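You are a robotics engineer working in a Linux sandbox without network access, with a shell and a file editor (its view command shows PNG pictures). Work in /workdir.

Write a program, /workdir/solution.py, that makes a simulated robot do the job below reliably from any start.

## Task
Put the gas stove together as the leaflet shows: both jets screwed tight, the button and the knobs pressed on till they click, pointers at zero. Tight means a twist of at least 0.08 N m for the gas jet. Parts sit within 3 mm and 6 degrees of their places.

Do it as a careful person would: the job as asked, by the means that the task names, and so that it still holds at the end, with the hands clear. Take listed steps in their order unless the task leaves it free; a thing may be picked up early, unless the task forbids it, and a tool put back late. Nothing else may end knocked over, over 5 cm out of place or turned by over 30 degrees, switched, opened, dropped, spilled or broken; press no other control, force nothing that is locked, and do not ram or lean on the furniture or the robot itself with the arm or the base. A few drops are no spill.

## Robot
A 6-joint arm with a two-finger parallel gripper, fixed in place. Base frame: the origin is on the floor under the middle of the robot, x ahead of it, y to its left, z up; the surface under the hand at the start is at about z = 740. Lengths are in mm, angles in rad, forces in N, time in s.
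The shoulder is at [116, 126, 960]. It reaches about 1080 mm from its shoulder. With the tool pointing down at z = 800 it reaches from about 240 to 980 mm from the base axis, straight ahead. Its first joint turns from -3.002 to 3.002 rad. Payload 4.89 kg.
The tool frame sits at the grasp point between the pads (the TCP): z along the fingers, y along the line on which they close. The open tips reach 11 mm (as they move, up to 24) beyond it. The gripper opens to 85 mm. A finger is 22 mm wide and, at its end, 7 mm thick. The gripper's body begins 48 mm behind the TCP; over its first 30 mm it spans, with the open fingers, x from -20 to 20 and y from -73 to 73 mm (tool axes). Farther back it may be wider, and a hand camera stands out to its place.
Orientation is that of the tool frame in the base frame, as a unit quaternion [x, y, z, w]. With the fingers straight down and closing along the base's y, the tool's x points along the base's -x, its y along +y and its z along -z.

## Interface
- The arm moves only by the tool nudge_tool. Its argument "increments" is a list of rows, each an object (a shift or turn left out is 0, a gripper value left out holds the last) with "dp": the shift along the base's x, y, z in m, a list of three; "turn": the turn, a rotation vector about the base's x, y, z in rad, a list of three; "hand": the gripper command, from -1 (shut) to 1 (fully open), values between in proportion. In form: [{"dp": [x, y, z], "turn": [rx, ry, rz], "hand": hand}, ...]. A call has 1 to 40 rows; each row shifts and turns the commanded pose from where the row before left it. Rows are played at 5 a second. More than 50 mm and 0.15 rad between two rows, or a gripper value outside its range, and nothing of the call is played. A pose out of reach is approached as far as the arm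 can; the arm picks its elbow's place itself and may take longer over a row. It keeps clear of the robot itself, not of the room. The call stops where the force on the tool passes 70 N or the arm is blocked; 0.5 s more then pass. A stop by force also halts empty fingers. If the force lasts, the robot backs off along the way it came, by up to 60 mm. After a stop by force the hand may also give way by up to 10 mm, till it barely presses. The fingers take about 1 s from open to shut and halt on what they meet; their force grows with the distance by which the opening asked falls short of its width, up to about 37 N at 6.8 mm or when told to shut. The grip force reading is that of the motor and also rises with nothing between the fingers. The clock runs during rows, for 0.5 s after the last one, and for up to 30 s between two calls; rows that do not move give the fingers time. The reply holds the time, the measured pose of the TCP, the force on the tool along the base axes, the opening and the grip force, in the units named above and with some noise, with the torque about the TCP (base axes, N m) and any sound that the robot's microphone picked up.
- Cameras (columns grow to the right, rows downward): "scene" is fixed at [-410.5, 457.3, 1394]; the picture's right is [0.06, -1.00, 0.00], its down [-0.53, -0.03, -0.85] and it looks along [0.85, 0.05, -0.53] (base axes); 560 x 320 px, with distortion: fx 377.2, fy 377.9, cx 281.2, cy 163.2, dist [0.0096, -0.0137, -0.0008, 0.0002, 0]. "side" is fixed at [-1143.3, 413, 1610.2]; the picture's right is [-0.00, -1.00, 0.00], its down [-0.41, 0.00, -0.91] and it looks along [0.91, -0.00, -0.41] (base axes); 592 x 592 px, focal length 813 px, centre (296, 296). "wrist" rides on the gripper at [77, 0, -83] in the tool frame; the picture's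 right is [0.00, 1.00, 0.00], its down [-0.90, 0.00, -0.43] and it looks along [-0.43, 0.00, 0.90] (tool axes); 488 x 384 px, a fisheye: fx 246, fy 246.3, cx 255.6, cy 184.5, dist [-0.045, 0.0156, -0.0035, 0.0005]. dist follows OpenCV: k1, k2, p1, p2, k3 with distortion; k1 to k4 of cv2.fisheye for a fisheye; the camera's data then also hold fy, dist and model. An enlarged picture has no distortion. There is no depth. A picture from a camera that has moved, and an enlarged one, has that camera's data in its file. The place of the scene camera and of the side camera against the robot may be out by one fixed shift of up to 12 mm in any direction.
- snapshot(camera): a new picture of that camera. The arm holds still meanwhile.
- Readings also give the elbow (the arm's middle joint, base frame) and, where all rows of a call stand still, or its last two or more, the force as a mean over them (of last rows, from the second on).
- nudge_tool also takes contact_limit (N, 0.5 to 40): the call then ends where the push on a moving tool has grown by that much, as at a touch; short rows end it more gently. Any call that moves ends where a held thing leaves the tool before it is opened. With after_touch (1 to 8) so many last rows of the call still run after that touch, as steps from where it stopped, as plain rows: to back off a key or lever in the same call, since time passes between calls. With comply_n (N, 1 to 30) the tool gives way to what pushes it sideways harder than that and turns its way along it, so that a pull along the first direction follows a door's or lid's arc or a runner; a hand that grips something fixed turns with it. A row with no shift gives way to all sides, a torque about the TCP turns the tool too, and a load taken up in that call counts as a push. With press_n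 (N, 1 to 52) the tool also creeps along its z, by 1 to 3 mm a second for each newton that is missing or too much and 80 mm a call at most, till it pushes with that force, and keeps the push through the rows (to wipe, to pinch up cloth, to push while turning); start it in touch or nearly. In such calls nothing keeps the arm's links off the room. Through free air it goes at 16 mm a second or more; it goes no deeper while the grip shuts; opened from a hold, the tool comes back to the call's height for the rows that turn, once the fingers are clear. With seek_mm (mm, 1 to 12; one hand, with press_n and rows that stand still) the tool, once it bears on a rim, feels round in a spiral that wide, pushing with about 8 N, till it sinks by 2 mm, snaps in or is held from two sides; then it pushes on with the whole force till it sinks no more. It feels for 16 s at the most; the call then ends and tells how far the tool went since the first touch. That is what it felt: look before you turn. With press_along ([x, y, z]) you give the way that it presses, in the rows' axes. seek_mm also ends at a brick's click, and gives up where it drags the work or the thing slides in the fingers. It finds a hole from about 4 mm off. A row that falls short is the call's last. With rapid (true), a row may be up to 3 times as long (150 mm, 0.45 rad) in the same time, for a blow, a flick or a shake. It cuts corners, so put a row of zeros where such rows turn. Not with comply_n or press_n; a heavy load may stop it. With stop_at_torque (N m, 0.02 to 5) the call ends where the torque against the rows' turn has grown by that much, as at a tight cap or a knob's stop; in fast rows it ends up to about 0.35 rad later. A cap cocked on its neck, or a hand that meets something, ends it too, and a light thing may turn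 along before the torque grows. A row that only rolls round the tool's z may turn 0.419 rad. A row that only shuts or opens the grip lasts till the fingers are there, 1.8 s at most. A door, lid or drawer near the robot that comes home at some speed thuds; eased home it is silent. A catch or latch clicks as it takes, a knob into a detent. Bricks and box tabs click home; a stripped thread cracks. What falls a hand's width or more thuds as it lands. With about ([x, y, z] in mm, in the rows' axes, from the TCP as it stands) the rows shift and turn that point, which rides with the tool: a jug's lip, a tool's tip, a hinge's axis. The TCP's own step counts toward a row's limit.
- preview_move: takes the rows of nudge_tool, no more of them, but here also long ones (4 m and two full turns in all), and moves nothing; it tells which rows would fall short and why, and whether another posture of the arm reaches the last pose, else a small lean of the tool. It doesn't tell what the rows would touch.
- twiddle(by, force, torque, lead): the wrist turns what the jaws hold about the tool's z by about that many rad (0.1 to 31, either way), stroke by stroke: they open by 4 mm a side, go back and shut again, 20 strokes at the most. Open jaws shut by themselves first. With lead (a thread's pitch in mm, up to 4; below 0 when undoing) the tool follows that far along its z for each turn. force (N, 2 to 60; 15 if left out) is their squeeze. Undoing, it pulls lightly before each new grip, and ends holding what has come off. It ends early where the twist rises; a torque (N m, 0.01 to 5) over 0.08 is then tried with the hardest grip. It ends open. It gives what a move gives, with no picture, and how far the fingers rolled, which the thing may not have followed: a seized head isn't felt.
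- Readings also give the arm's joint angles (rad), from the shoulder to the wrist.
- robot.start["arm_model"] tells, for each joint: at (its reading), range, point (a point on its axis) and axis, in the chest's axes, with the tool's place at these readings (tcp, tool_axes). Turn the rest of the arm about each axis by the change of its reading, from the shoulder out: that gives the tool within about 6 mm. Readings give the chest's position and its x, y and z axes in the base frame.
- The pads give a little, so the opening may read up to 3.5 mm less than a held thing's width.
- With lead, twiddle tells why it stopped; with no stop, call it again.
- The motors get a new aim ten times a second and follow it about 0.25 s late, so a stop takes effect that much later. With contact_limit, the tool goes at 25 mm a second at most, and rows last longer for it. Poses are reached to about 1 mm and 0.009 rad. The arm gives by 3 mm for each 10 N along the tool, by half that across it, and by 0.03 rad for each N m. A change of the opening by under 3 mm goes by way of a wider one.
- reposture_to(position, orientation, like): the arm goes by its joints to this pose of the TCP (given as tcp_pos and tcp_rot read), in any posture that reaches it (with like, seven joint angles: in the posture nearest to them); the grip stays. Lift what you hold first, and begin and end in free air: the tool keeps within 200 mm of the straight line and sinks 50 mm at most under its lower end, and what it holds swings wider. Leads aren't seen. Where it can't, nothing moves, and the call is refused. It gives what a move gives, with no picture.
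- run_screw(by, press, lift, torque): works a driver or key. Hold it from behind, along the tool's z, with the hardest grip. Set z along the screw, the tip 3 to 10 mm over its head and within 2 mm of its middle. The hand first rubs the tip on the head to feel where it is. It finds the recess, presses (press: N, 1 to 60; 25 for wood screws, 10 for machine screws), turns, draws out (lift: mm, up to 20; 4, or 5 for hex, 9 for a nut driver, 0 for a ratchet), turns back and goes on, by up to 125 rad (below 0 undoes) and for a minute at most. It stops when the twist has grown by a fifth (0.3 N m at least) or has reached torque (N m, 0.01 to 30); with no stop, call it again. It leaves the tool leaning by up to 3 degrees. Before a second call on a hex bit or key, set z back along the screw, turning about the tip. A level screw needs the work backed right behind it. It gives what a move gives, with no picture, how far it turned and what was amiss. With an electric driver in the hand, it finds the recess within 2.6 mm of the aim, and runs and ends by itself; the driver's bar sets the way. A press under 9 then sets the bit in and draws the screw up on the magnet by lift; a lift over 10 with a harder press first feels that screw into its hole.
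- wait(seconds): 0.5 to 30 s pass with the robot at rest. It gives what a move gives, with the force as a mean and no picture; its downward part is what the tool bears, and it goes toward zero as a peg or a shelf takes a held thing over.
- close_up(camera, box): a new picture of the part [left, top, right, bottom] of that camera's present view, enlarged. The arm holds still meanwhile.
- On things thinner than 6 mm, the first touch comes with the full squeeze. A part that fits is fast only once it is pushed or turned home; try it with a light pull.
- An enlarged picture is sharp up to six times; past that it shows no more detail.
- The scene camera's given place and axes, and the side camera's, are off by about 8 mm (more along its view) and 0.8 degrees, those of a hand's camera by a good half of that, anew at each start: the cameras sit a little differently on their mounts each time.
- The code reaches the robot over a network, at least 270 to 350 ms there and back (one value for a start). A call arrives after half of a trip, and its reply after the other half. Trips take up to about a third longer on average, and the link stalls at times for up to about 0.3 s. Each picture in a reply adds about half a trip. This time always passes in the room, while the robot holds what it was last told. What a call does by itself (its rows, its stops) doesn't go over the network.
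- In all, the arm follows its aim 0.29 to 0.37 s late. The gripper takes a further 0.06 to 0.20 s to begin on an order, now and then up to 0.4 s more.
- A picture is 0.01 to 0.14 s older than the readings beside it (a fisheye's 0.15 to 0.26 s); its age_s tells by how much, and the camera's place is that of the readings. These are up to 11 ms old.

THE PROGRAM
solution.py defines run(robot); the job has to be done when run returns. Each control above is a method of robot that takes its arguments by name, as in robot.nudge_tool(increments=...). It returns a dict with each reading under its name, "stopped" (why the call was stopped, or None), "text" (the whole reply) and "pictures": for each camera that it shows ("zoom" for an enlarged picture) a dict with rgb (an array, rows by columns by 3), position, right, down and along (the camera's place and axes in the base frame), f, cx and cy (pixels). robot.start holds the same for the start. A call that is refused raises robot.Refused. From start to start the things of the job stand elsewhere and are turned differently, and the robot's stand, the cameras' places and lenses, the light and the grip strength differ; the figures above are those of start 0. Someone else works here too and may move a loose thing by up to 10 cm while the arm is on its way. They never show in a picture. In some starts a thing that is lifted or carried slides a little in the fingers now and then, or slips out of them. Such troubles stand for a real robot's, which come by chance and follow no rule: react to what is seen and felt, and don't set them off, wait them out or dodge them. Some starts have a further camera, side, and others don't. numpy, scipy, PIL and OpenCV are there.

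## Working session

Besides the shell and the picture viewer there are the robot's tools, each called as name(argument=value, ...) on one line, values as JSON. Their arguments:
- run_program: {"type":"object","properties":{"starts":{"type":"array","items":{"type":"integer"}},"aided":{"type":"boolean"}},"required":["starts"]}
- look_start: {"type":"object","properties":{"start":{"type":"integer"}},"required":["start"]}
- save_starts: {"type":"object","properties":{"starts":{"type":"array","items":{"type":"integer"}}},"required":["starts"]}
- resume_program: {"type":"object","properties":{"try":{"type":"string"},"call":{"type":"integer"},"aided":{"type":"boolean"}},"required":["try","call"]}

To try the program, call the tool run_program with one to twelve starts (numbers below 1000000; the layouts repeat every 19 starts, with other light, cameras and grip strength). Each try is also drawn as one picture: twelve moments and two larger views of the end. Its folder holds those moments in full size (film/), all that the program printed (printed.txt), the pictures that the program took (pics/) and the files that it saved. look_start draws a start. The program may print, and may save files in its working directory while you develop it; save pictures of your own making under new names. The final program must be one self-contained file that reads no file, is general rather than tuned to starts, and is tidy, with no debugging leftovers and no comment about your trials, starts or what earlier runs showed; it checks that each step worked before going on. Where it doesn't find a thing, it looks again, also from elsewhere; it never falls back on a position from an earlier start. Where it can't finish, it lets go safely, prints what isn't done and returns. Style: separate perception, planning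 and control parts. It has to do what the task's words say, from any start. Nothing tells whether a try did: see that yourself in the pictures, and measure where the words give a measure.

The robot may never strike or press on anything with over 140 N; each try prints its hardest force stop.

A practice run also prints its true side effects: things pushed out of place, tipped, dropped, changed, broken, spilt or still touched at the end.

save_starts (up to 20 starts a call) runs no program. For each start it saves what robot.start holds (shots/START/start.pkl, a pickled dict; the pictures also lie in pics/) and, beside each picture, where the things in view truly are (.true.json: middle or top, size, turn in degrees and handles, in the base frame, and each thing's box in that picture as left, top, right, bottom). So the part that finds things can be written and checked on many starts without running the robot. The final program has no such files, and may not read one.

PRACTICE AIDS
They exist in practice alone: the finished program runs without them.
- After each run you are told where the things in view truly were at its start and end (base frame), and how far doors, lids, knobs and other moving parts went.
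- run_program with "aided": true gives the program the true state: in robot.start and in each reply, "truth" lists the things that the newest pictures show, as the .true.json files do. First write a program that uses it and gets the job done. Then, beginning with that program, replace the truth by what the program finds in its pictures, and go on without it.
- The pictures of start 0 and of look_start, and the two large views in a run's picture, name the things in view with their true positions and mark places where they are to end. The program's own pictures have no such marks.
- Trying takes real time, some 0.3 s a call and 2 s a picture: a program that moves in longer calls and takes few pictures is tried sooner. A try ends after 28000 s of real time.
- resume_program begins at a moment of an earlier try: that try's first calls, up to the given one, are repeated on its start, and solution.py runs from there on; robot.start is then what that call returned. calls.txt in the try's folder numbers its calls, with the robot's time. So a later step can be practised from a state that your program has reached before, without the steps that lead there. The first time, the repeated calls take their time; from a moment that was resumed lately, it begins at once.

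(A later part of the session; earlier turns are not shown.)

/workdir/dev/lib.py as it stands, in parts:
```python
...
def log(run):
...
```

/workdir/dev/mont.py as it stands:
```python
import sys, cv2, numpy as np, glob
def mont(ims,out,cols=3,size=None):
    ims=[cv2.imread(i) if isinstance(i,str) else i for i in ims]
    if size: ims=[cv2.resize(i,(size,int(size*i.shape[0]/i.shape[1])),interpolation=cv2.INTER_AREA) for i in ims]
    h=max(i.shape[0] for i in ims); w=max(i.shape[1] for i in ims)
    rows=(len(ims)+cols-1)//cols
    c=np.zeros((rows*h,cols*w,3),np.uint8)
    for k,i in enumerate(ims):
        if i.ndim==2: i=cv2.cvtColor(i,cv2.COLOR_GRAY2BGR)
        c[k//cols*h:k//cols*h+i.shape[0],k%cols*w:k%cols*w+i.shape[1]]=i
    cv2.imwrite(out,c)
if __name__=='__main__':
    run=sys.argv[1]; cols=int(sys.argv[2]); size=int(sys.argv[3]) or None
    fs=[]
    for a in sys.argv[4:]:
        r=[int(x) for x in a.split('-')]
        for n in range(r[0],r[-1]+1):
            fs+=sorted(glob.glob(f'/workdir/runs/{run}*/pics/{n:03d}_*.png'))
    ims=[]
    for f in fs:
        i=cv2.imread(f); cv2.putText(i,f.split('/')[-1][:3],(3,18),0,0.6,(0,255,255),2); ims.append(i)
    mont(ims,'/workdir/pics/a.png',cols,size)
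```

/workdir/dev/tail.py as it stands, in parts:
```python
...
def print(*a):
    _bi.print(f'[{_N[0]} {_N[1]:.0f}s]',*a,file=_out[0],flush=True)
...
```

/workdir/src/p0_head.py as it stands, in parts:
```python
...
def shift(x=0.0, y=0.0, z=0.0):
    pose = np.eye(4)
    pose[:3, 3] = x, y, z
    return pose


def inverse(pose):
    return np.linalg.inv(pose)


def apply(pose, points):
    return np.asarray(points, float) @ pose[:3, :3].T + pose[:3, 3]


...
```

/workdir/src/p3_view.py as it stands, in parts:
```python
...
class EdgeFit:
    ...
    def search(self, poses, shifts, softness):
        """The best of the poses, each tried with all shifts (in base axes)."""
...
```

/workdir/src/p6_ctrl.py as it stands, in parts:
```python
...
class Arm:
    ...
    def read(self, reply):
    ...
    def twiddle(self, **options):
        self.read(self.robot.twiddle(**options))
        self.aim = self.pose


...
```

```bash
cd /workdir; cat > dev/ev.sh <<'E'
#!/bin/sh
# ev.sh RUN...: the unusual events of runs, each after the step that it belongs to
for r in "$@"; do echo "#### $r"; awk '/== mount/{m=$0; sub(/ \(.*/,"",m); sub(/.*mount /,"",m); next} /fit_|take ->|insert ->|take_stock|study_stove ->|== recover|== overview|\{.(contact_limit|press_n)|twiddle.*torque asked|-> True|\| snap/ && !/left the tool|thud/ {next} {gsub(/  +/," "); gsub(/nudge_tool/,""); print substr($0,1,130) "  <" m ">"}' /workdir/runs/$r/out.txt; done
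E
chmod +x dev/ev.sh; dev/ev.sh $(cd runs; ls -d 016_* | sort -V)
```

```text
#### 016_start2
[43 90s] study_stove -> None (582.1 382.8 785.8 y-43.8 t0.0) err (4.1 4.1 -2.8 y0.0 t0.1)  <>
[50 130s] take -> None w 5.5 tool (339.6 640.3 807.6 y0.0 t0.3)  <drip dish>
[54 138s]  {} z 864.1 F [-0.8, 0.4, -0.6] w 0.1 | stopped in row 4: the held thing left the tool; the commanded pose is |   <drip dish>
[54 138s] the part has slipped out of the fingers  <drip dish>
[55 140s] LOST drip dish [490. 495. 864.]  <drip dish>
[75 183s] take -> None w 5.5 tool (830.6 306.3 806.0 y15.3 t0.3)  <drip dish>
[84 202s] insert -> None feet [[0.2, -1.7, 9.7]]  <drip dish>
[85 210s] seat -> False over 7.2  <drip dish>
[91 222s] insert -> None feet [[0.5, -1.1, 9.5]]  <drip dish>
[92 231s] seat -> False over 6.9  <drip dish>
[92 231s] the drip dish does not go home  <drip dish>
[93 233s] == set_down   <drip dish>
[98 249s] insert -> None feet [[-0.1, -0.6, 1.1]]  <drip dish>
[108 273s] take -> None w 6.1 tool (524.8 97.1 806.9 y-15.2 t0.3)  <drip dish>
[116 292s] insert -> None feet [[-0.6, -0.4, 10.7]]  <drip dish>
[117 303s] seat -> False over 7.2  <drip dish>
[124 317s] insert -> None feet [[0.2, -0.5, 10.7]]  <drip dish>
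[125 325s] seat -> False over 7.3  <drip dish>
[125 325s] the drip dish does not go home  <drip dish>
[125 325s] SKIPPED drip dish  <drip dish>
[126 327s]  {} z 842.5 F [0.0, -0.3, 0.1] w 0.0 | stopped in row 4: the held thing left the tool; the commanded pose is |   <drip dish>
[126 327s] the part has slipped out of the fingers  <drip dish>
[127 329s] LOST drip dish [476. 484. 842.]  <drip dish>
[177 421s] no drip dish stands on the table  <drip dish>
[225 532s] the drip dish is not where it was seen  <drip dish>
[225 532s] no drip dish stands on the table  <drip dish>
[232 548s] the drip dish is not where it was seen  <drip dish>
[275 625s] no drip dish stands on the table  <drip dish>
[275 625s] SKIPPED drip dish  <drip dish>
[285 659s] take -> None w 17.3 tool (353.8 477.4 796.4 y120.1 t0.2)  <gas jet>
[292 674s] insert -> None feet [[0.0, 0.5, 3.3]]  <gas jet>
[310 779s] take -> None w 17.2 tool (475.4 155.8 797.6 y27.5 t0.3)  <gas jet>
[316 794s] insert -> None feet [[-0.3, -0.1, 4.4]]  <gas jet>
[334 900s] take -> None w 30.3 tool (403.2 293.9 813.3 y30.2 t0.5)  <mixer tube>
[341 916s] insert -> None feet [[0.2, -0.1, 9.7]]  <mixer tube>
[342 930s] seat -> False over 9.5  <mixer tube>
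[349 945s] insert -> None feet [[0.8, 0.1, 9.3]]  <mixer tube>
[350 962s] seat -> False over 9.1  <mixer tube>
[350 962s] the mixer tube does not go home  <mixer tube>
[351 964s] == set_down   <mixer tube>
[358 982s] insert -> None feet [[-1.2, 0.9, -0.4]]  <mixer tube>
[368 1004s] take -> None w 30.2 tool (282.2 469.0 813.4 y45.0 t0.2)  <mixer tube>
[376 1022s] insert -> None feet [[-0.3, 0.6, 9.0]]  <mixer tube>
[377 1036s] seat -> False over 8.6  <mixer tube>
[384 1051s] insert -> None feet [[1.1, 0.9, 8.8]]  <mixer tube>
[385 1057s] seat -> False over 8.6  <mixer tube>
[385 1057s] the mixer tube does not go home  <mixer tube>
[386 1060s] == set_down   <mixer tube>
[390 1073s] insert -> None feet [[0.0, 0.4, -0.1]]  <mixer tube>
[399 1094s] take -> None w 29.9 tool (283.8 468.4 812.7 y44.8 t0.3)  <mixer tube>
[407 1111s] insert -> None feet [[-0.3, 0.9, 9.0]]  <mixer tube>
[408 1118s] seat -> False over 8.8  <mixer tube>
[414 1131s] insert -> None feet [[0.2, 0.3, 8.7]]  <mixer tube>
[415 1142s] seat -> False over 8.6  <mixer tube>
[415 1142s] the mixer tube does not go home  <mixer tube>
[415 1142s] SKIPPED mixer tube  <mixer tube>
[416 1144s] == set_down   <mixer tube>
[420 1158s] insert -> None feet [[0.1, 0.2, -0.7]]  <mixer tube>
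[429 1181s] take -> None w 29.2 tool (541.9 174.8 812.1 y15.1 t0.3)  <mixer tube>
[436 1197s] insert -> None feet [[-0.1, 0.7, -0.0]]  <mixer tube>
[449 1227s] take -> None w 57.8 tool (119.1 553.7 798.5 y135.0 t27.7)  <large flame crown>
[456 1244s] insert -> None feet [[0.4, 0.9, -3.8]]  <large flame crown>
[468 1270s] take -> None w 44.1 tool (960.8 45.4 803.4 y0.1 t0.1)  <small flame crown>
[475 1285s] insert -> None feet [[-0.3, 0.3, 0.2]]  <small flame crown>
[487 1311s] take -> None w 57.7 tool (315.3 345.8 794.6 y30.2 t0.2)  <large burner cap>
[493 1323s] insert -> None feet [[-0.6, 0.5, -3.0]]  <large burner cap>
[505 1349s] take -> None w 42.7 tool (634.2 76.7 798.3 y0.1 t0.2)  <small burner cap>
[513 1364s] insert -> None feet [[-1.7, -0.6, 1.2]]  <small burner cap>
[525 1391s] take -> None w 5.9 tool (421.8 759.4 880.0 y37.3 t0.2)  <lower pan bar>
[532 1407s] insert -> None feet [[-73.5, 0.4, -0.2], [74.5, -0.2, 0.2]]  <lower pan bar>
[543 1432s] take -> None w 6.2 tool (841.2 131.4 881.1 y46.9 t0.3)  <lower pan bar>
[550 1447s] insert -> None feet [[-74.0, 1.0, -0.4], [74.0, 0.5, 0.6]]  <lower pan bar>
[562 1475s] take -> None w 6.2 tool (429.8 814.7 879.4 y37.3 t4.2)  <upper pan bar>
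[572 1494s] insert -> None feet [[-75.3, 0.4, 12.2], [72.7, -0.1, 11.9]]  <upper pan bar>
[573 1496s] seat -> False over 12.1  <upper pan bar>
[582 1511s] insert -> None feet [[-73.4, -0.7, 4.9], [74.6, 0.1, 5.8]]  <upper pan bar>
[597 1544s] take -> None w 6.0 tool (884.2 116.9 880.0 y47.3 t0.3)  <upper pan bar>
[607 1566s] insert -> None feet [[-74.0, 0.3, -0.1], [74.0, 0.0, -0.1]]  <upper pan bar>
[620 1594s] the fingers did not shut on the button  <button>
[625 1604s] the button is not where it was seen  <button>
[652 1659s] take -> None w 18.8 tool (693.9 34.3 799.2 y0.1 t0.2)  <button>
[658 1672s] insert -> None feet [[0.8, 0.2, 0.9]]  <button>
[674 1704s] take -> None w 7.9 tool (172.1 495.7 810.3 y44.4 t0.4)  <knob>
[682 1720s] insert -> None feet [[0.2, -0.0, 9.2]]  <knob>
[695 1748s] take -> None w 8.0 tool (763.9 139.5 810.7 y43.5 t0.2)  <knob>
[703 1765s] insert -> None feet [[-0.1, 0.1, -0.3]]  <knob>
#### 016_start4
[46 97s] study_stove -> None (802.0 170.8 785.9 y-90.5 t0.0) err (-3.2 0.6 1.3 y-0.0 t0.2)  <>
[54 138s] take -> None w 5.2 tool (812.7 396.4 807.5 y-60.0 t0.1)  <drip dish>
[60 154s] insert -> None feet [[-0.2, -0.4, -0.3]]  <drip dish>
[72 181s] take -> None w 4.7 tool (804.5 -68.7 807.4 y-14.9 t0.3)  <drip dish>
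[79 198s] insert -> None feet [[-0.7, 0.5, 3.2]]  <drip dish>
[93 241s] take -> None w 17.0 tool (645.6 362.1 796.0 y-5.5 t0.2)  <gas jet>
[100 258s] insert -> None feet [[-0.4, -0.1, 2.8]]  <gas jet>
[118 364s] take -> None w 17.3 tool (619.6 73.9 797.3 y38.0 t0.0)  <gas jet>
[126 381s] insert -> None feet [[-0.4, -0.2, 10.2]]  <gas jet>
[135 413s] insert -> None feet [[0.2, 1.4, 10.2]]  <gas jet>
[136 430s] the gas jet does not go home  <gas jet>
[137 432s] == set_down   <gas jet>
[142 447s] insert -> None feet [[1.4, 1.1, 0.2]]  <gas jet>
[151 468s] take -> None w 17.3 tool (488.2 293.0 795.8 y19.3 t0.3)  <gas jet>
[158 484s] insert -> None feet [[-0.4, -0.4, 10.2]]  <gas jet>
[168 518s] insert -> None feet [[1.3, -0.4, 7.5]]  <gas jet>
[169 535s] the gas jet does not go home  <gas jet>
[170 537s] == set_down   <gas jet>
[174 551s] insert -> None feet [[-1.5, 0.7, -1.7]]  <gas jet>
[184 572s] take -> None w 17.4 tool (485.0 292.2 795.3 y17.8 t0.3)  <gas jet>
[191 588s] insert -> None feet [[-0.8, -0.5, 9.9]]  <gas jet>
[199 619s] insert -> None feet [[-0.0, 0.2, 8.6]]  <gas jet>
[200 636s] the gas jet does not go home  <gas jet>
[200 636s] SKIPPED gas jet  <gas jet>
[201 639s] == set_down   <gas jet>
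[206 654s] insert -> None feet [[-0.1, 1.0, -1.2]]  <gas jet>
[215 676s] take -> None w 29.1 tool (727.2 445.0 812.2 y14.9 t0.1)  <mixer tube>
[221 691s] insert -> None feet [[-0.5, -0.4, 0.3]]  <mixer tube>
[232 717s] take -> None w 29.5 tool (591.4 27.8 813.2 y-0.2 t0.4)  <mixer tube>
[239 732s] insert -> None feet [[-0.2, 0.1, 22.1]]  <mixer tube>
[240 749s] seat -> False over 19.4  <mixer tube>
[249 766s] insert -> None feet [[0.6, 0.3, 22.5]]  <mixer tube>
[250 784s] seat -> False over 22.2  <mixer tube>
[250 784s] the mixer tube does not go home  <mixer tube>
[251 786s] == set_down   <mixer tube>
[256 802s] insert -> None feet [[0.7, 0.0, 0.8]]  <mixer tube>
[265 823s] take -> None w 28.4 tool (547.8 -169.0 812.9 y-30.1 t0.0)  <mixer tube>
[272 838s] insert -> None feet [[0.1, -0.7, 21.9]]  <mixer tube>
[273 856s] seat -> False over 21.4  <mixer tube>
[283 874s] insert -> None feet [[-1.3, 0.3, 22.4]]  <mixer tube>
[284 892s] seat -> False over 22.0  <mixer tube>
[284 892s] the mixer tube does not go home  <mixer tube>
[285 894s] == set_down   <mixer tube>
[291 911s] insert -> None feet [[-0.3, 0.1, 0.3]]  <mixer tube>
[301 934s] take -> None w 28.3 tool (546.6 -166.9 811.9 y-29.8 t0.2)  <mixer tube>
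[310 953s] insert -> None feet [[0.0, 1.5, 22.1]]  <mixer tube>
[311 970s] seat -> False over 21.7  <mixer tube>
[319 985s] insert -> None feet [[0.2, 0.6, 21.6]]  <mixer tube>
[320 1003s] seat -> False over 21.2  <mixer tube>
[320 1003s] the mixer tube does not go home  <mixer tube>
[320 1003s] SKIPPED mixer tube  <mixer tube>
[321 1005s] == set_down   <mixer tube>
[328 1024s] insert -> None feet [[0.0, 0.1, -0.3]]  <mixer tube>
[337 1047s] take -> None w 57.9 tool (599.4 228.7 801.2 y15.1 t0.2)  <large flame crown>
[344 1061s] insert -> None feet [[1.1, 0.2, 0.4]]  <large flame crown>
[356 1088s] take -> None w 43.8 tool (524.1 76.6 803.3 y-0.1 t0.1)  <small flame crown>
[364 1104s] insert -> None feet [[-0.7, -0.1, -3.5]]  <small flame crown>
[376 1131s] take -> None w 57.4 tool (447.9 467.2 795.9 y45.0 t0.1)  <large burner cap>
[383 1146s] insert -> None feet [[-1.2, -0.5, -0.1]]  <large burner cap>
[395 1173s] take -> None w 43.7 tool (590.7 -276.8 797.7 y-30.0 t0.3)  <small burner cap>
[402 1188s] insert -> None feet [[-0.3, -0.2, -1.4]]  <small burner cap>
[414 1216s] take -> None w 5.9 tool (746.2 566.4 880.4 y1.7 t4.6)  <lower pan bar>
[420 1230s] insert -> None feet [[-73.7, 0.3, 0.1], [74.3, 0.5, 0.1]]  <lower pan bar>
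[432 1257s] take -> None w 6.0 tool (859.1 -230.5 882.6 y5.5 t0.2)  <lower pan bar>
[441 1274s] insert -> None feet [[-74.0, 1.4, 16.8], [74.0, 1.1, 15.9]]  <lower pan bar>
[442 1276s] seat -> False over 15.4  <lower pan bar>
[450 1290s] insert -> None feet [[-74.6, 0.8, 15.6], [73.4, 0.5, 15.0]]  <lower pan bar>
[451 1293s] seat -> False over 15.3  <lower pan bar>
[451 1293s] the lower pan bar does not go home  <lower pan bar>
[452 1295s] == set_down   <lower pan bar>
[456 1308s] insert -> None feet [[-74.0, -0.7, 0.1], [74.0, 0.2, 0.3]]  <lower pan bar>
[465 1331s] take -> None w 6.0 tool (858.8 -229.9 880.1 y5.5 t0.4)  <lower pan bar>
[474 1348s] insert -> None feet [[-73.4, 1.0, 15.4], [74.6, 0.7, 15.2]]  <lower pan bar>
[475 1350s] seat -> False over 15.3  <lower pan bar>
[482 1363s] insert -> None feet [[-72.8, 1.4, 15.3], [75.2, 1.2, 15.1]]  <lower pan bar>
[483 1366s] seat -> False over 15.2  <lower pan bar>
[483 1366s] the lower pan bar does not go home  <lower pan bar>
[484 1368s] == set_down   <lower pan bar>
[489 1382s] insert -> None feet [[-73.5, 0.4, -0.1], [74.5, 0.6, 0.3]]  <lower pan bar>
[498 1405s] take -> None w 6.3 tool (858.4 -229.8 880.8 y5.5 t0.2)  <lower pan bar>
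[506 1421s] insert -> None feet [[-75.6, -1.1, 14.9], [72.4, -1.1, 14.7]]  <lower pan bar>
[507 1424s] seat -> False over 14.8  <lower pan bar>
[515 1438s] insert -> None feet [[-73.6, 1.3, 14.5], [74.4, 1.3, 14.5]]  <lower pan bar>
[516 1440s] seat -> False over 14.2  <lower pan bar>
[516 1440s] the lower pan bar does not go home  <lower pan bar>
[516 1440s] SKIPPED lower pan bar  <lower pan bar>
[517 1443s] == set_down   <lower pan bar>
[523 1459s] insert -> None feet [[-74.7, -1.2, 0.2], [73.3, -1.1, -0.0]]  <lower pan bar>
[533 1485s] take -> None w 6.1 tool (741.6 606.0 879.3 y1.4 t13.8)  <upper pan bar>
[543 1506s] insert -> None feet [[-74.4, -0.6, 5.0], [73.6, -0.6, 2.1]]  <upper pan bar>
[544 1508s] seat -> False over 2.6  <upper pan bar>
[555 1528s] insert -> None feet [[-74.5, 1.1, 12.3], [73.5, 1.0, 10.1]]  <upper pan bar>
[556 1530s] seat -> False over 2.1  <upper pan bar>
[556 1530s] the upper pan bar does not go home  <upper pan bar>
[557 1532s] == set_down   <upper pan bar>
[562 1548s] insert -> None feet [[-74.1, -0.5, 0.5], [73.9, -0.5, -0.4]]  <upper pan bar>
[571 1572s] take -> None w 6.1 tool (742.2 607.1 879.9 y1.4 t13.6)  <upper pan bar>
[579 1591s] insert -> None feet [[-74.1, -0.3, 0.6], [73.9, -0.3, -0.0]]  <upper pan bar>
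[592 1620s] take -> None w 5.9 tool (884.9 -265.4 880.6 y5.2 t0.3)  <upper pan bar>
[602 1643s] insert -> None feet [[-73.4, -0.3, 0.2], [74.6, -0.1, -0.3]]  <upper pan bar>
[617 1675s] take -> None w 18.7 tool (566.6 -79.0 798.1 y14.9 t0.2)  <button>
[625 1691s] insert -> None feet [[-0.1, -0.2, 0.2]]  <button>
[638 1719s] take -> None w 7.9 tool (606.5 415.4 808.9 y-13.6 t0.1)  <knob>
[639 1723s]  {} z 869.0 F [0.4, -0.3, 0.2] w 0.1 | stopped in row 13: the held thing left the tool; the commanded pose is | thud  <knob>
[639 1723s] the part has slipped out of the fingers  <knob>
[640 1725s] LOST knob [710. 261. 869.]  <knob>
[657 1766s] take -> None w 8.1 tool (623.1 -37.1 810.8 y-44.7 t0.2)  <knob>
[663 1779s] insert -> None feet [[0.1, -0.3, 0.1]]  <knob>
[697 1847s] take -> None w 8.2 tool (646.7 353.0 811.2 y-6.7 t0.3)  <knob>
[705 1863s] insert -> None feet [[-0.1, 0.4, 1.9]]  <knob>
#### 016_start5
[41 87s] study_stove -> None (642.3 -22.5 785.8 y-87.2 t0.0) err (-0.5 3.5 4.6 y-0.3 t0.4)  <>
[48 127s] take -> None w 7.0 tool (745.4 272.3 807.1 y-45.0 t0.2)  <drip dish>
[56 144s] insert -> None feet [[-0.7, 0.1, 0.1]]  <drip dish>
[68 172s] take -> None w 7.0 tool (647.5 -318.5 806.6 y-44.8 t0.2)  <drip dish>
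[75 187s] insert -> None feet [[-0.1, -0.9, 0.1]]  <drip dish>
[87 211s] take -> None w 17.4 tool (463.1 51.2 796.4 y11.8 t0.1)  <gas jet>
[94 226s] insert -> None feet [[0.6, -0.1, 3.2]]  <gas jet>
[111 328s] take -> None w 17.3 tool (429.5 -164.7 796.8 y-30.9 t0.2)  <gas jet>
[120 346s] insert -> None feet [[-0.0, -0.1, 3.2]]  <gas jet>
[137 448s] take -> None w 29.5 tool (456.4 165.7 813.1 y15.2 t0.3)  <mixer tube>
[143 463s] insert -> None feet [[0.6, 0.9, 0.6]]  <mixer tube>
[154 488s] take -> None w 30.0 tool (417.7 -252.8 813.0 y-60.3 t0.3)  <mixer tube>
[162 506s] insert -> None feet [[0.7, 0.2, 0.1]]  <mixer tube>
[174 531s] take -> None w 58.0 tool (589.3 216.1 801.7 y59.7 t0.3)  <large flame crown>
[180 544s] insert -> None feet [[0.4, 0.7, 0.6]]  <large flame crown>
[192 571s] take -> None w 42.4 tool (635.1 -519.4 803.6 y-45.2 t0.2)  <small flame crown>
[193 574s]  {} z 895.0 F [1.3, 1.9, 1.9] w 0.0 | stopped in row 9: the held thing left the tool; the commanded pose is |   <small flame crown>
[193 574s] the part has slipped out of the fingers  <small flame crown>
[194 576s] LOST small flame crown [ 637. -444. 895.]  <small flame crown>
[205 596s]  {} z 959.2 F [0.8, 0.5, -0.4] w 85.1 | stopped in row 8: the arm was blocked (forearm on something outside); |   <small flame crown>
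[205 596s] a move ended early: stopped in row 8: the arm was blocked (forearm on something outside); the commanded pose is now the  <small flame crown>
[235 659s] take -> None w 42.3 tool (635.8 -517.6 803.9 y60.1 t0.1)  <small flame crown>
< truncated lines 223-470 >
... [-0.6, -0.2, -0.5] w 85.3 | stopped in row 9: the force on the tool passed its limit at 70 N (the |   <small flame crown>
[204 606s] a move ended early: stopped in row 9: the force on the tool passed its limit at 70 N (the readings are from after the s  <small flame crown>
[205 607s]  {} z 968.6 F [0.5, 0.3, -0.4] w 85.3 | stopped in row 4: the arm was blocked (hand on something outside); the |   <small flame crown>
[205 607s] a move ended early: stopped in row 4: the arm was blocked (hand on something outside); the commanded pose is now the me  <small flame crown>
[205 607s] SKIPPED small flame crown  <small flame crown>
[214 631s] take -> None w 56.9 tool (420.7 379.3 795.8 y44.9 t0.1)  <large burner cap>
[221 646s] insert -> None feet [[0.1, 0.1, 0.0]]  <large burner cap>
[232 670s] take -> None w 44.1 tool (404.5 -299.8 798.0 y-60.3 t0.0)  <small burner cap>
[239 684s] insert -> None feet [[-0.1, 0.5, -1.9]]  <small burner cap>
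[250 708s] take -> None w 5.8 tool (690.1 -347.6 880.4 y12.5 t0.2)  <lower pan bar>
[256 724s] insert -> None feet [[-74.7, 0.5, 0.4], [73.3, 0.7, 0.4]]  <lower pan bar>
[293 805s] take -> None w 6.0 tool (691.1 405.1 880.3 y2.6 t0.1)  <lower pan bar>
[301 823s] insert -> None feet [[-74.0, 0.5, 2.1], [74.0, 0.1, 2.1]]  <lower pan bar>
[318 858s] take -> None w 6.2 tool (649.1 444.3 881.5 y2.5 t0.3)  <upper pan bar>
[325 872s] insert -> None feet [[-72.0, 0.7, 18.0], [76.0, -0.2, 20.1]]  <upper pan bar>
[326 875s] seat -> False over 7.4  <upper pan bar>
[334 887s] insert -> None feet [[-72.0, 0.0, 16.1], [76.0, 1.1, 17.4]]  <upper pan bar>
[335 890s] seat -> False over 3.4  <upper pan bar>
[335 890s] the upper pan bar does not go home  <upper pan bar>
[336 892s] == set_down   <upper pan bar>
[344 913s] insert -> None feet [[-72.1, -0.0, 0.6], [75.9, -0.0, 2.4]]  <upper pan bar>
[353 936s] take -> None w 5.6 tool (709.1 445.9 880.0 y-0.5 t0.1)  <upper pan bar>
[362 954s] insert -> None feet [[-74.5, 0.6, -0.4], [73.5, 0.4, 0.4]]  <upper pan bar>
[374 982s] take -> None w 6.1 tool (720.1 -380.2 880.6 y12.5 t0.3)  <upper pan bar>
[381 997s] insert -> None feet [[-72.8, -0.2, -0.0], [75.2, -0.1, 0.8]]  <upper pan bar>
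[393 1023s] take -> None w 18.8 tool (542.8 -385.7 798.4 y-0.0 t0.4)  <button>
[400 1039s] insert -> None feet [[0.6, -0.1, -0.4]]  <button>
[411 1062s] take -> None w 8.0 tool (458.2 250.1 809.5 y110.1 t0.2)  <knob>
[417 1076s] insert -> None feet [[0.3, -0.0, 5.8]]  <knob>
[430 1105s] take -> None w 8.1 tool (441.6 -176.3 809.8 y35.2 t0.2)  <knob>
[436 1118s] insert -> None feet [[0.7, 0.1, -0.2]]  <knob>
#### 016_start11
[45 92s] study_stove -> None (654.4 66.1 785.8 y-88.7 t0.0) err (0.8 1.2 1.6 y0.1 t0.4)  <>
[53 134s] take -> None w 6.6 tool (677.3 297.1 805.5 y-45.3 t0.4)  <drip dish>
[61 150s] insert -> None feet [[1.0, -0.6, 1.1]]  <drip dish>
[72 176s] take -> None w 6.4 tool (672.3 -230.4 808.0 y-45.1 t0.1)  <drip dish>
[78 189s] insert -> None feet [[0.3, -0.4, 0.6]]  <drip dish>
[89 213s] take -> None w 17.0 tool (419.7 134.8 797.9 y56.8 t0.3)  <gas jet>
[97 230s] insert -> None feet [[0.3, 0.7, 3.0]]  <gas jet>
[115 334s] take -> None w 17.2 tool (416.3 -174.9 796.6 y-36.7 t0.2)  <gas jet>
[123 353s] insert -> None feet [[0.8, 0.1, 3.2]]  <gas jet>
[141 459s] take -> None w 28.5 tool (409.3 270.5 812.5 y15.1 t0.3)  <mixer tube>
[147 474s] insert -> None feet [[0.1, 0.2, -0.2]]  <mixer tube>
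[158 499s] take -> None w 29.6 tool (460.0 -62.5 812.6 y-30.0 t0.1)  <mixer tube>
[165 515s] insert -> None feet [[0.2, 0.3, -0.0]]  <mixer tube>
[177 541s] take -> None w 55.7 tool (303.8 187.9 801.9 y14.9 t0.0)  <large flame crown>
[183 554s] insert -> None feet [[0.5, -0.4, 0.4]]  <large flame crown>
[194 579s] take -> None w 42.3 tool (422.0 197.6 803.8 y14.9 t0.2)  <small flame crown>
[202 594s] insert -> None feet [[0.4, 0.5, -0.0]]  <small flame crown>
[214 621s] take -> None w 57.7 tool (541.0 373.7 797.4 y45.0 t0.1)  <large burner cap>
[220 633s] insert -> None feet [[0.8, 0.9, -0.0]]  <large burner cap>
[231 659s] take -> None w 44.2 tool (296.6 -318.2 799.0 y-75.0 t0.3)  <small burner cap>
[240 677s] insert -> None feet [[0.0, 0.2, 1.5]]  <small burner cap>
[255 723s] take -> None w 6.1 tool (621.0 467.0 879.7 y3.4 t0.3)  <lower pan bar>
[261 737s] insert -> None feet [[-73.8, -0.8, 0.1], [74.2, -0.8, 0.1]]  <lower pan bar>
[272 762s] take -> None w 5.9 tool (647.3 -309.5 880.6 y5.2 t0.1)  <lower pan bar>
[278 776s] insert -> None feet [[-73.9, -0.7, 0.2], [74.1, -1.0, 0.0]]  <lower pan bar>
[289 801s] take -> None w 5.9 tool (578.6 505.5 882.6 y3.3 t0.1)  <upper pan bar>
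[299 820s] insert -> None feet [[-74.9, -0.7, 11.5], [72.8, -0.6, 20.6]]  <upper pan bar>
[300 823s] seat -> False over 17.6  <upper pan bar>
[308 836s] insert -> None feet [[-75.0, -0.8, 11.7], [72.6, -0.4, 22.2]]  <upper pan bar>
[309 838s] seat -> False over 17.8  <upper pan bar>
[309 838s] the upper pan bar does not go home  <upper pan bar>
[310 840s] == set_down   <upper pan bar>
[319 864s] insert -> None feet [[-72.2, 3.0, -0.2], [75.8, 1.4, 1.0]]  <upper pan bar>
[330 889s] take -> None w 6.0 tool (577.6 505.1 879.4 y3.2 t0.2)  <upper pan bar>
[340 912s] insert -> None feet [[-73.9, -0.7, 0.3], [74.1, -0.1, -0.1]]  <upper pan bar>
[352 939s] take -> None w 5.8 tool (671.7 -345.4 879.7 y5.4 t0.3)  <upper pan bar>
[361 957s] insert -> None feet [[-73.4, -0.5, 9.4], [74.6, -1.2, 9.1]]  <upper pan bar>
[375 987s] take -> None w 18.9 tool (527.3 -335.6 797.1 y-0.2 t0.2)  <button>
[381 1004s] insert -> None feet [[0.1, -1.2, -1.0]]  <button>
[384 1010s] click -> False over -4.2  <button>
[393 1028s] insert -> None feet [[0.2, -0.1, 3.9]]  <button>
[408 1060s] take -> None w 8.3 tool (618.5 350.8 810.3 y11.0 t0.2)  <knob>
[417 1079s] insert -> None feet [[0.6, -0.5, 11.1]]  <knob>
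[431 1115s] take -> None w 8.0 tool (583.6 -224.4 809.0 y-10.3 t0.2)  <knob>
[439 1134s] insert -> None feet [[1.3, 0.1, -3.2]]  <knob>
[442 1141s] click -> False over -50.0  <knob>
[449 1157s] insert -> None feet [[0.1, -0.4, 0.2]]  <knob>
#### 016_start12
[43 90s] study_stove -> None (610.7 468.5 786.2 y-47.2 t0.0) err (1.9 3.4 4.8 y-0.0 t0.4)  <>
[53 134s] take -> None w 6.9 tool (427.0 799.2 806.9 y-0.1 t0.1)  <drip dish>
[62 154s] insert -> None feet [[-0.8, -0.4, -0.2]]  <drip dish>
[74 181s] take -> None w 6.3 tool (830.0 357.2 807.2 y-15.3 t0.4)  <drip dish>
[82 199s] insert -> None feet [[0.5, -0.1, -0.0]]  <drip dish>
[95 225s] take -> None w 17.3 tool (688.3 242.3 795.3 y-38.4 t0.1)  <gas jet>
[105 247s] insert -> None feet [[0.7, 0.5, 2.8]]  <gas jet>
[124 351s] take -> None w 17.3 tool (215.1 396.6 798.0 y48.9 t0.1)  <gas jet>
[131 368s] insert -> None feet [[0.5, 0.1, 3.1]]  <gas jet>
[149 470s] take -> None w 30.0 tool (457.3 334.6 813.1 y29.9 t0.3)  <mixer tube>
[156 487s] insert -> None feet [[-0.2, 0.1, -0.1]]  <mixer tube>
[167 512s] take -> None w 29.7 tool (428.9 239.0 813.6 y14.8 t0.2)  <mixer tube>
[173 527s] insert -> None feet [[0.2, -0.5, 0.3]]  <mixer tube>
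[185 554s] take -> None w 58.0 tool (401.4 601.5 801.5 y105.0 t0.1)  <large flame crown>
[192 568s] insert -> None feet [[-0.1, 0.8, 0.2]]  <large flame crown>
[204 595s] take -> None w 43.2 tool (636.5 63.1 805.1 y-0.3 t0.1)  <small flame crown>
[210 609s] insert -> None feet [[0.3, -0.0, 0.1]]  <small flame crown>
[221 634s] take -> None w 57.6 tool (158.4 482.6 796.3 y60.1 t0.3)  <large burner cap>
[228 648s] insert -> None feet [[-0.7, 1.2, 0.3]]  <large burner cap>
[241 675s] take -> None w 44.2 tool (995.1 155.6 797.3 y14.9 t13.9)  <small burner cap>
[248 689s] insert -> None feet [[0.5, 1.7, 0.6]]  <small burner cap>
[260 716s] take -> None w 5.8 tool (267.0 714.4 880.7 y44.5 t0.2)  <lower pan bar>
[266 731s] insert -> None feet [[-74.1, 1.0, 0.6], [73.9, 1.2, -0.2]]  <lower pan bar>
[277 755s] take -> None w 6.1 tool (884.5 241.6 882.2 y39.2 t0.2)  <lower pan bar>
[284 770s] insert -> None feet [[-72.7, 0.5, 0.1], [75.3, -0.5, 0.5]]  <lower pan bar>
[296 798s] take -> None w 6.0 tool (209.8 713.5 881.0 y44.6 t0.3)  <upper pan bar>
[305 817s] insert -> None feet [[-73.6, 0.5, 0.1], [74.4, 0.4, 0.3]]  <upper pan bar>
[317 844s] take -> None w 6.3 tool (892.1 196.9 879.9 y39.2 t0.3)  <upper pan bar>
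[324 860s] insert -> None feet [[-74.1, 0.0, 0.0], [73.9, -0.4, 0.2]]  <upper pan bar>
[335 885s] take -> None w 18.8 tool (769.1 25.3 799.5 y45.0 t0.2)  <button>
[342 900s] insert -> None feet [[-0.2, 0.2, 0.2]]  <button>
[354 926s] take -> None w 8.2 tool (336.7 651.3 811.4 y-10.3 t0.4)  <knob>
[364 944s] insert -> None feet [[0.2, -0.4, 8.7]]  <knob>
[379 974s] take -> None w 7.9 tool (741.9 173.4 811.2 y109.7 t0.2)  <knob>
[386 988s] insert -> None feet [[-0.2, 0.1, 7.0]]  <knob>
#### 016_start14
[41 88s] study_stove -> None (627.0 -30.1 786.1 y-90.0 t0.0) err (1.4 3.4 1.3 y-0.1 t0.5)  <>
[48 129s] take -> None w 5.8 tool (662.6 208.8 807.4 y-45.0 t0.0)  <drip dish>
[54 143s] insert -> None feet [[-0.7, 0.3, 0.4]]  <drip dish>
[64 167s] take -> None w 5.5 tool (621.7 -317.0 807.4 y-59.9 t0.3)  <drip dish>
[65 171s]  {} z 871.0 F [-0.3, -0.7, -0.3] w 0.0 | stopped in row 13: the held thing left the tool; the commanded pose is |   <drip dish>
[65 171s] the part has slipped out of the fingers  <drip dish>
[66 173s] LOST drip dish [ 614. -181. 871.]  <drip dish>
[99 248s] the drip dish is not where it was seen  <drip dish>
[122 305s] the drip dish is not where it was seen  <drip dish>
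[122 305s] no drip dish stands on the table  <drip dish>
[127 317s] the drip dish is not where it was seen  <drip dish>
[150 374s] the drip dish is not where it was seen  <drip dish>
[174 434s] the drip dish is not where it was seen  <drip dish>
[174 434s] no drip dish stands on the table  <drip dish>
[174 434s] SKIPPED drip dish  <drip dish>
[182 455s] take -> None w 17.2 tool (359.3 108.1 798.1 y-6.2 t0.2)  <gas jet>
[189 471s] insert -> None feet [[-0.3, 0.4, 5.7]]  <gas jet>
[208 585s] take -> None w 17.1 tool (540.7 -312.8 796.6 y-51.6 t0.1)  <gas jet>
[215 602s] insert -> None feet [[-0.2, 0.1, 3.1]]  <gas jet>
[232 707s] take -> None w 28.4 tool (433.9 40.2 813.3 y-15.2 t0.2)  <mixer tube>
[239 724s] insert -> None feet [[0.0, 0.0, -0.2]]  <mixer tube>
[250 750s] take -> None w 29.7 tool (320.0 -308.8 813.4 y-75.0 t0.0)  <mixer tube>
[255 764s] insert -> None feet [[-0.1, -0.4, -0.0]]  <mixer tube>
[266 790s] take -> None w 57.9 tool (590.0 214.3 802.4 y60.1 t0.3)  <large flame crown>
[272 804s] insert -> None feet [[0.8, 0.3, 0.3]]  <large flame crown>
[284 832s] take -> None w 43.9 tool (685.6 -518.4 805.3 y-44.9 t0.4)  <small flame crown>
[290 846s] insert -> None feet [[-0.4, 0.4, 0.2]]  <small flame crown>
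[302 873s] take -> None w 57.0 tool (484.7 289.8 796.4 y15.2 t0.2)  <large burner cap>
[308 886s] insert -> None feet [[-0.8, -1.6, 0.6]]  <large burner cap>
[319 911s] take -> None w 43.5 tool (427.0 -145.7 798.0 y-45.2 t0.2)  <small burner cap>
[325 924s] insert -> None feet [[0.0, 0.3, 0.2]]  <small burner cap>
[337 951s] take -> None w 6.0 tool (673.3 354.2 881.7 y-13.0 t0.1)  <lower pan bar>
[344 966s] insert -> None feet [[-74.6, 0.5, 4.5], [73.4, -0.0, 4.7]]  <lower pan bar>
[358 997s] take -> None w 6.1 tool (660.9 -385.9 879.0 y5.7 t0.3)  <lower pan bar>
[365 1013s] insert -> None feet [[-73.8, 0.2, 0.1], [74.2, 0.1, 0.5]]  <lower pan bar>
[378 1045s] take -> None w 5.9 tool (684.5 -424.1 880.9 y5.5 t0.0)  <upper pan bar>
[387 1068s] insert -> None feet [[-75.0, -0.1, 0.9], [73.0, -0.0, -0.2]]  <upper pan bar>
[419 1134s] take -> None w 6.0 tool (730.4 382.6 879.0 y-13.2 t22.7)  <upper pan bar>
[426 1152s] insert -> None feet [[-74.2, 0.1, -0.1], [73.8, 0.0, 0.1]]  <upper pan bar>
[437 1178s] take -> None w 18.3 tool (394.4 -319.9 798.4 y-15.2 t0.2)  <button>
[444 1192s] insert -> None feet [[0.1, 0.0, 1.3]]  <button>
[457 1222s] the fingers did not shut on the knob  <knob>
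[462 1234s] the knob is not where it was seen  <knob>
[491 1294s] take -> None w 7.9 tool (559.6 199.8 811.5 y105.7 t9.4)  <knob>
[498 1312s] insert -> None feet [[-0.8, 0.1, -0.3]]  <knob>
[508 1338s] take -> None w 8.1 tool (479.2 -397.8 809.0 y44.0 t0.1)  <knob>
[515 1352s] insert -> None feet [[-0.2, -0.1, 6.9]]  <knob>
#### 016_start15
[40 85s] study_stove -> None (645.6 -403.7 785.7 y-135.4 t0.0) err (0.8 2.3 -0.7 y-0.6 t0.2)  <>
[47 123s] take -> None w 6.6 tool (871.2 -290.4 806.7 y-89.8 t0.1)  <drip dish>
[53 137s] insert -> None feet [[-0.8, 0.1, 0.1]]  <drip dish>
[64 162s] take -> None w 6.1 tool (586.0 -647.6 807.5 y-60.1 t0.2)  <drip dish>
[71 177s] insert -> None feet [[-0.0, -0.0, 0.1]]  <drip dish>
[82 200s] take -> None w 17.5 tool (610.0 -134.4 796.1 y-68.4 t0.3)  <gas jet>
[89 217s] insert -> None feet [[0.1, -0.5, 3.2]]  <gas jet>
[104 318s] take -> None w 17.1 tool (419.3 -385.8 796.9 y-166.0 t0.1)  <gas jet>
[114 341s] insert -> None feet [[-0.4, -0.0, 3.3]]  <gas jet>
[131 444s] take -> None w 29.9 tool (457.6 -356.9 813.5 y-59.9 t0.2)  <mixer tube>
[137 459s] insert -> None feet [[-0.6, 0.1, -0.1]]  <mixer tube>
[148 484s] take -> None w 30.1 tool (347.0 -292.9 814.5 y-75.1 t0.2)  <mixer tube>
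[155 501s] insert -> None feet [[-0.2, -0.3, -0.0]]  <mixer tube>
[168 528s] take -> None w 57.1 tool (580.7 -201.9 801.6 y-45.0 t0.1)  <large flame crown>
[174 540s] insert -> None feet [[-0.2, 0.4, 0.2]]  <large flame crown>
[186 567s] take -> None w 44.0 tool (159.9 -626.0 803.4 y-104.7 t0.3)  <small flame crown>
[192 581s] insert -> None feet [[0.4, -0.4, 0.2]]  <small flame crown>
[203 605s] take -> None w 57.2 tool (681.5 -38.7 796.8 y-29.9 t0.4)  <large burner cap>
[210 619s] insert -> None feet [[0.2, -0.0, 0.2]]  <large burner cap>
[221 645s] take -> None w 43.4 tool (193.5 -489.2 798.2 y-90.0 t0.1)  <small burner cap>
[227 658s] insert -> None feet [[1.4, 0.2, -0.1]]  <small burner cap>
[238 682s] take -> None w 6.2 tool (907.1 -147.7 880.6 y-44.5 t0.2)  <lower pan bar>
[244 696s] insert -> None feet [[-73.7, -0.1, 0.2], [74.3, 0.4, 0.5]]  <lower pan bar>
[257 724s] take -> None w 6.1 tool (446.1 -762.3 881.0 y-34.4 t0.1)  <lower pan bar>
[263 738s] insert -> None feet [[-73.8, -0.3, 0.3], [74.2, -0.6, 0.1]]  <lower pan bar>
[274 765s] take -> None w 5.9 tool (933.2 -115.8 879.7 y-45.0 t4.4)  <upper pan bar>
[281 781s] insert -> None feet [[-74.2, 0.6, -0.1], [73.8, 0.1, 0.3]]  <upper pan bar>
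[292 806s] take -> None w 5.8 tool (407.3 -783.6 880.2 y-34.7 t0.2)  <upper pan bar>
[299 821s] insert -> None feet [[-74.1, -0.7, 0.4], [73.9, -0.6, -0.2]]  <upper pan bar>
[310 846s] take -> None w 18.4 tool (235.7 -616.1 799.0 y-44.8 t0.2)  <button>
[316 860s] insert -> None feet [[0.3, 0.0, 0.1]]  <button>
[327 884s] take -> None w 7.8 tool (794.6 -93.4 810.0 y87.6 t0.4)  <knob>
[334 900s] insert -> None feet [[0.0, -0.1, 1.9]]  <knob>
[349 932s] take -> None w 7.8 tool (478.1 -583.3 808.1 y70.2 t0.1)  <knob>
[356 949s] insert -> None feet [[0.0, -0.1, 1.9]]  <knob>
```

```bash
cd /workdir && rm dev/ev.sh && cat > dev/ev.py <<'E'
# ev.py RUN...: the unusual events of runs, each with the step that it belongs to
import sys,re
skip=re.compile(r"fit_|take ->|insert ->|take_stock|study_stove ->|== (recover|overview|mount|set_down)|\{'(contact_limit|press_n)|torque asked|-> True|has slipped out|ended early|does not go home")
for r in sys.argv[1:]:
    out=[]; m=''; last=None
    for l in open(f'/workdir/runs/{r}/out.txt'):
        l=re.sub(' +',' ',l.strip()); g=re.search(r'== mount ([a-z ]+) ',l)
        if g: m=g.group(1)
        if skip.search(l) and not re.search('thud|left the tool|blocked|limit at',l.replace('ended early: stopped','')[:200]) or 'ended early' in l: continue
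        l=re.sub(r'nudge_tool.*stopped in row \d+: ','',l); l=re.sub(r'; the commanded[^|]*','',l); l=re.sub(r' \d+s\]',']',l)
        l=l.replace('the ','').replace(m,'~') if m else l
        out.append((f'<{m}> ' if m!=last else '')+l[:90]); last=m
    print('##',r,' '.join(out)[:900])
E
python3 dev/ev.py 016_start{5,6,7,8,9,10}
```

```text
## 016_start5 <small flame crown> [193] held thing left tool| [194] LOST ~ [ 637. -444. 895.] [205] arm was blocked (forearm on something outside); | <large burner cap> [254] held thing left tool| [255] LOST ~ [426. 271. 903.] [297] held thing left tool| [298] LOST ~ [420. 274. 795.] <lower pan bar> [396] held thing left tool| [397] LOST ~ [ 668. -355. 935.] [408] arm was blocked (forearm on something outside); | [441] ~ is not where it was seen [465] no ~ stands on table [465] SKIPPED ~
## 016_start6 <large burner cap> [209] fingers did not shut on ~ [214] ~ is not where it was seen [243] held thing left tool| [244] LOST ~ [473. 342. 903.] <lower pan bar> [327] seat -> False over 12.4 [345] held thing left tool| [346] LOST ~ [ 596. -398. 880.] [354] arm was blocked (forearm on something outside); | <upper pan bar> [422] seat -> False over 16.7 [431] seat -> False over 14.4 [455] seat -> False over 23.5 [463] seat -> False over 18.3
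## 016_start7 <large flame crown> [165] SKIPPED ~ <upper pan bar> [275] seat -> False over 15.2 [283] seat -> False over 10.2 [328] seat -> False over 20.7 [337] seat -> False over 22.8
## 016_start8 
## 016_start9 
## 016_start10 <small flame crown> [192] held thing left tool| [193] LOST ~ [ 373. -352. 896.] [204] force on tool passed its limit at 70 N (| [205] arm was blocked (hand on something outside); | [205] SKIPPED ~ <upper pan bar> [326] seat -> False over 7.4 [335] seat -> False over 3.4
```

```bash
cd /workdir && cat > dev/slide.py <<'E'
# slide.py RUN...: true in-hand changes between grip and release (aided runs)
exec(open('/workdir/dev/lib.py').read())
def pose_of(r):
    p=shift(*r['tcp_pos']); p[:3,:3]=Rotation.from_quat(r['tcp_rot']).as_matrix(); return p
for run in sys.argv[1:]:
    L=log(run); ep=None; out=[]; n=0
    for c,(name,k,r) in enumerate(L):
        if 'tcp_pos' not in r or 'truth' not in r: continue
        hand=k.get('increments',[{}])[0].get('hand')
        T=pose_of(r)
        if hand==-1 and r['width']>2:
            t=min(r['truth'][1:],key=lambda t:np.linalg.norm(np.array(t['centre'])-T[:3,3]-[0,0,-40]))
            h=apply(inverse(T),t['centre'])
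            if np.linalg.norm(h)<90: ep=dict(name=t['name'],h=h,t0=r['time'],last=0*h,c=c); n+=1
            continue
        if ep is None: continue
        if hand is not None: ep=None; continue
        ts=[t for t in r['truth'] if t['name']==ep['name']]
        if not ts: continue
        t=min(ts,key=lambda t:np.linalg.norm(apply(inverse(T),t['centre'])-ep['h'])); d=apply(inverse(T),t['centre'])-ep['h']
        if r['width']<1.5:
            r2=[x[2] for x in L[c+1:c+4] if 'truth' in x[2]][-1]; t=min([t for t in r2['truth'] if t['name']==ep['name']] or [t],key=lambda u:np.linalg.norm(np.array(u['centre'])-t['centre']))
            out.append(f"  DROP {ep['name']} c{c} +{r['time']-ep['t0']:.1f}s tcp {T[:3,3].round()} -> {t['centre']} tilt {t['tilt']}"); ep=None; continue
        if np.linalg.norm(d-ep['last'])>(2.5 if 'dish' not in ep['name'] or ep['last'].any() else 99) :
            out.append(f"  slide {ep['name']} c{c} +{r['time']-ep['t0']:.1f}s d {d.round()} tilt {t['tilt']} {'PRESS' if 'press_n' in k else 'GUARD' if 'contact_limit' in k else ''}"); ep['last']=d
        elif 'dish' in ep['name'] and not ep['last'].any(): ep['last']=d+1e-6
    print(run,n,'grips'); print('\n'.join(out[:14]))
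E
python3 dev/slide.py 016_start{2,4,5,6,7,8,9,10,11,12,14,15}
```

```text
016_start2 18 grips
  DROP drip dish c54 +9.4s tcp [490. 495. 864.] -> [517.0, 445.0, 795.0] tilt 0
  slide drip dish c85 +28.6s d [-1.  1. 10.] tilt 6 PRESS
  slide drip dish c86 +31.8s d [-1.  4. 19.] tilt 3 
  slide drip dish c91 +41.3s d [ 0.  3. 16.] tilt 3 PRESS
  slide drip dish c92 +49.7s d [-1.  2. 13.] tilt 7 PRESS
  slide drip dish c93 +52.1s d [-2.  5. 19.] tilt 1 
  slide drip dish c117 +32.1s d [0. 1. 9.] tilt 8 PRESS
  slide drip dish c118 +35.4s d [-0.  4. 18.] tilt 2 
  slide drip dish c125 +54.3s d [-2.  1. 12.] tilt 8 PRESS
  DROP drip dish c126 +55.9s tcp [476. 484. 842.] -> [520.0, 443.0, 808.0] tilt 7
016_start4 23 grips
  slide drip dish c55 +6.9s d [-0. -6. 20.] tilt 22 
  slide drip dish c73 +6.3s d [-0.  7. 21.] tilt 24 
  slide drip dish c77 +12.8s d [ 0.  9. 22.] tilt 2 
  DROP drip dish c78 +16.8s tcp [802. 143. 827.] -> [802.0, 81.0, 823.0] tilt 40
  slide mixer tube c240 +34.3s d [ 0. -0. -3.] tilt 1 PRESS
  slide lower pan bar c442 +21.2s d [-2. -1.  0.] tilt 3 PRESS
  DROP stove knob c639 +5.7s tcp [710. 261. 869.] -> [646.0, 352.0, 753.0] tilt 0
016_start5 18 grips
  DROP small flame crown c193 +4.8s tcp [ 637. -444.  895.] -> [636.0, -517.0, 752.0] tilt 0
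  DROP large burner cap c254 +4.4s tcp [426. 271. 903.] -> [421.0, 274.0, 747.0] tilt 0
  DROP large burner cap c297 +3.0s tcp [420. 274. 795.] -> [420.0, 273.0, 747.0] tilt 0
  DROP lower pan bar c396 +4.6s tcp [ 668. -355.  935.] -> [663.0, -341.0, 743.0] tilt 90
016_start6 19 grips
  DROP large burner cap c243 +5.0s tcp [473. 342. 903.] -> [457.0, 368.0, 747.0] tilt 0
  DROP lower pan bar c345 +2.6s tcp [ 596. -398.  880.] -> [596.0, -398.0, 793.0] tilt 0
  slide upper pan bar c414 +9.0s d [-1.  1.  4.] tilt 2 
  slide upper pan bar c447 +9.0s d [-2.  0.  5.] tilt 3 
  slide upper pan bar c465 +43.2s d [-4. -0.  9.] tilt 5 
  slide upper pan bar c466 +45.4s d [-2.  1.  7.] tilt 3 
016_start7 16 grips
  slide gas jet c110 +13.2s d [1. 0. 3.] tilt 2 
  slide upper pan bar c267 +8.4s d [3. 0. 3.] tilt 4 
  slide upper pan bar c287 +47.4s d [1. 1. 1.] tilt 1 
  slide upper pan bar c319 +6.5s d [2. 1. 4.] tilt 3 
016_start8 15 grips

016_start9 15 grips

016_start10 16 grips
  DROP small flame crown c192 +5.0s tcp [ 373. -352.  896.] -> [317.0, -417.0, 752.0] tilt 0
  slide upper pan bar c319 +8.2s d [2. 1. 4.] tilt 4 
  slide upper pan bar c335 +33.6s d [-0.  1.  2.] tilt 0 PRESS
016_start11 16 grips

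016_start12 15 grips

016_start14 15 grips
  slide drip dish c49 +6.2s d [-0. -5. 19.] tilt 22 
  DROP drip dish c65 +5.8s tcp [ 614. -181.  871.] -> [677.0, -170.0, 795.0] tilt 0
016_start15 15 grips
```

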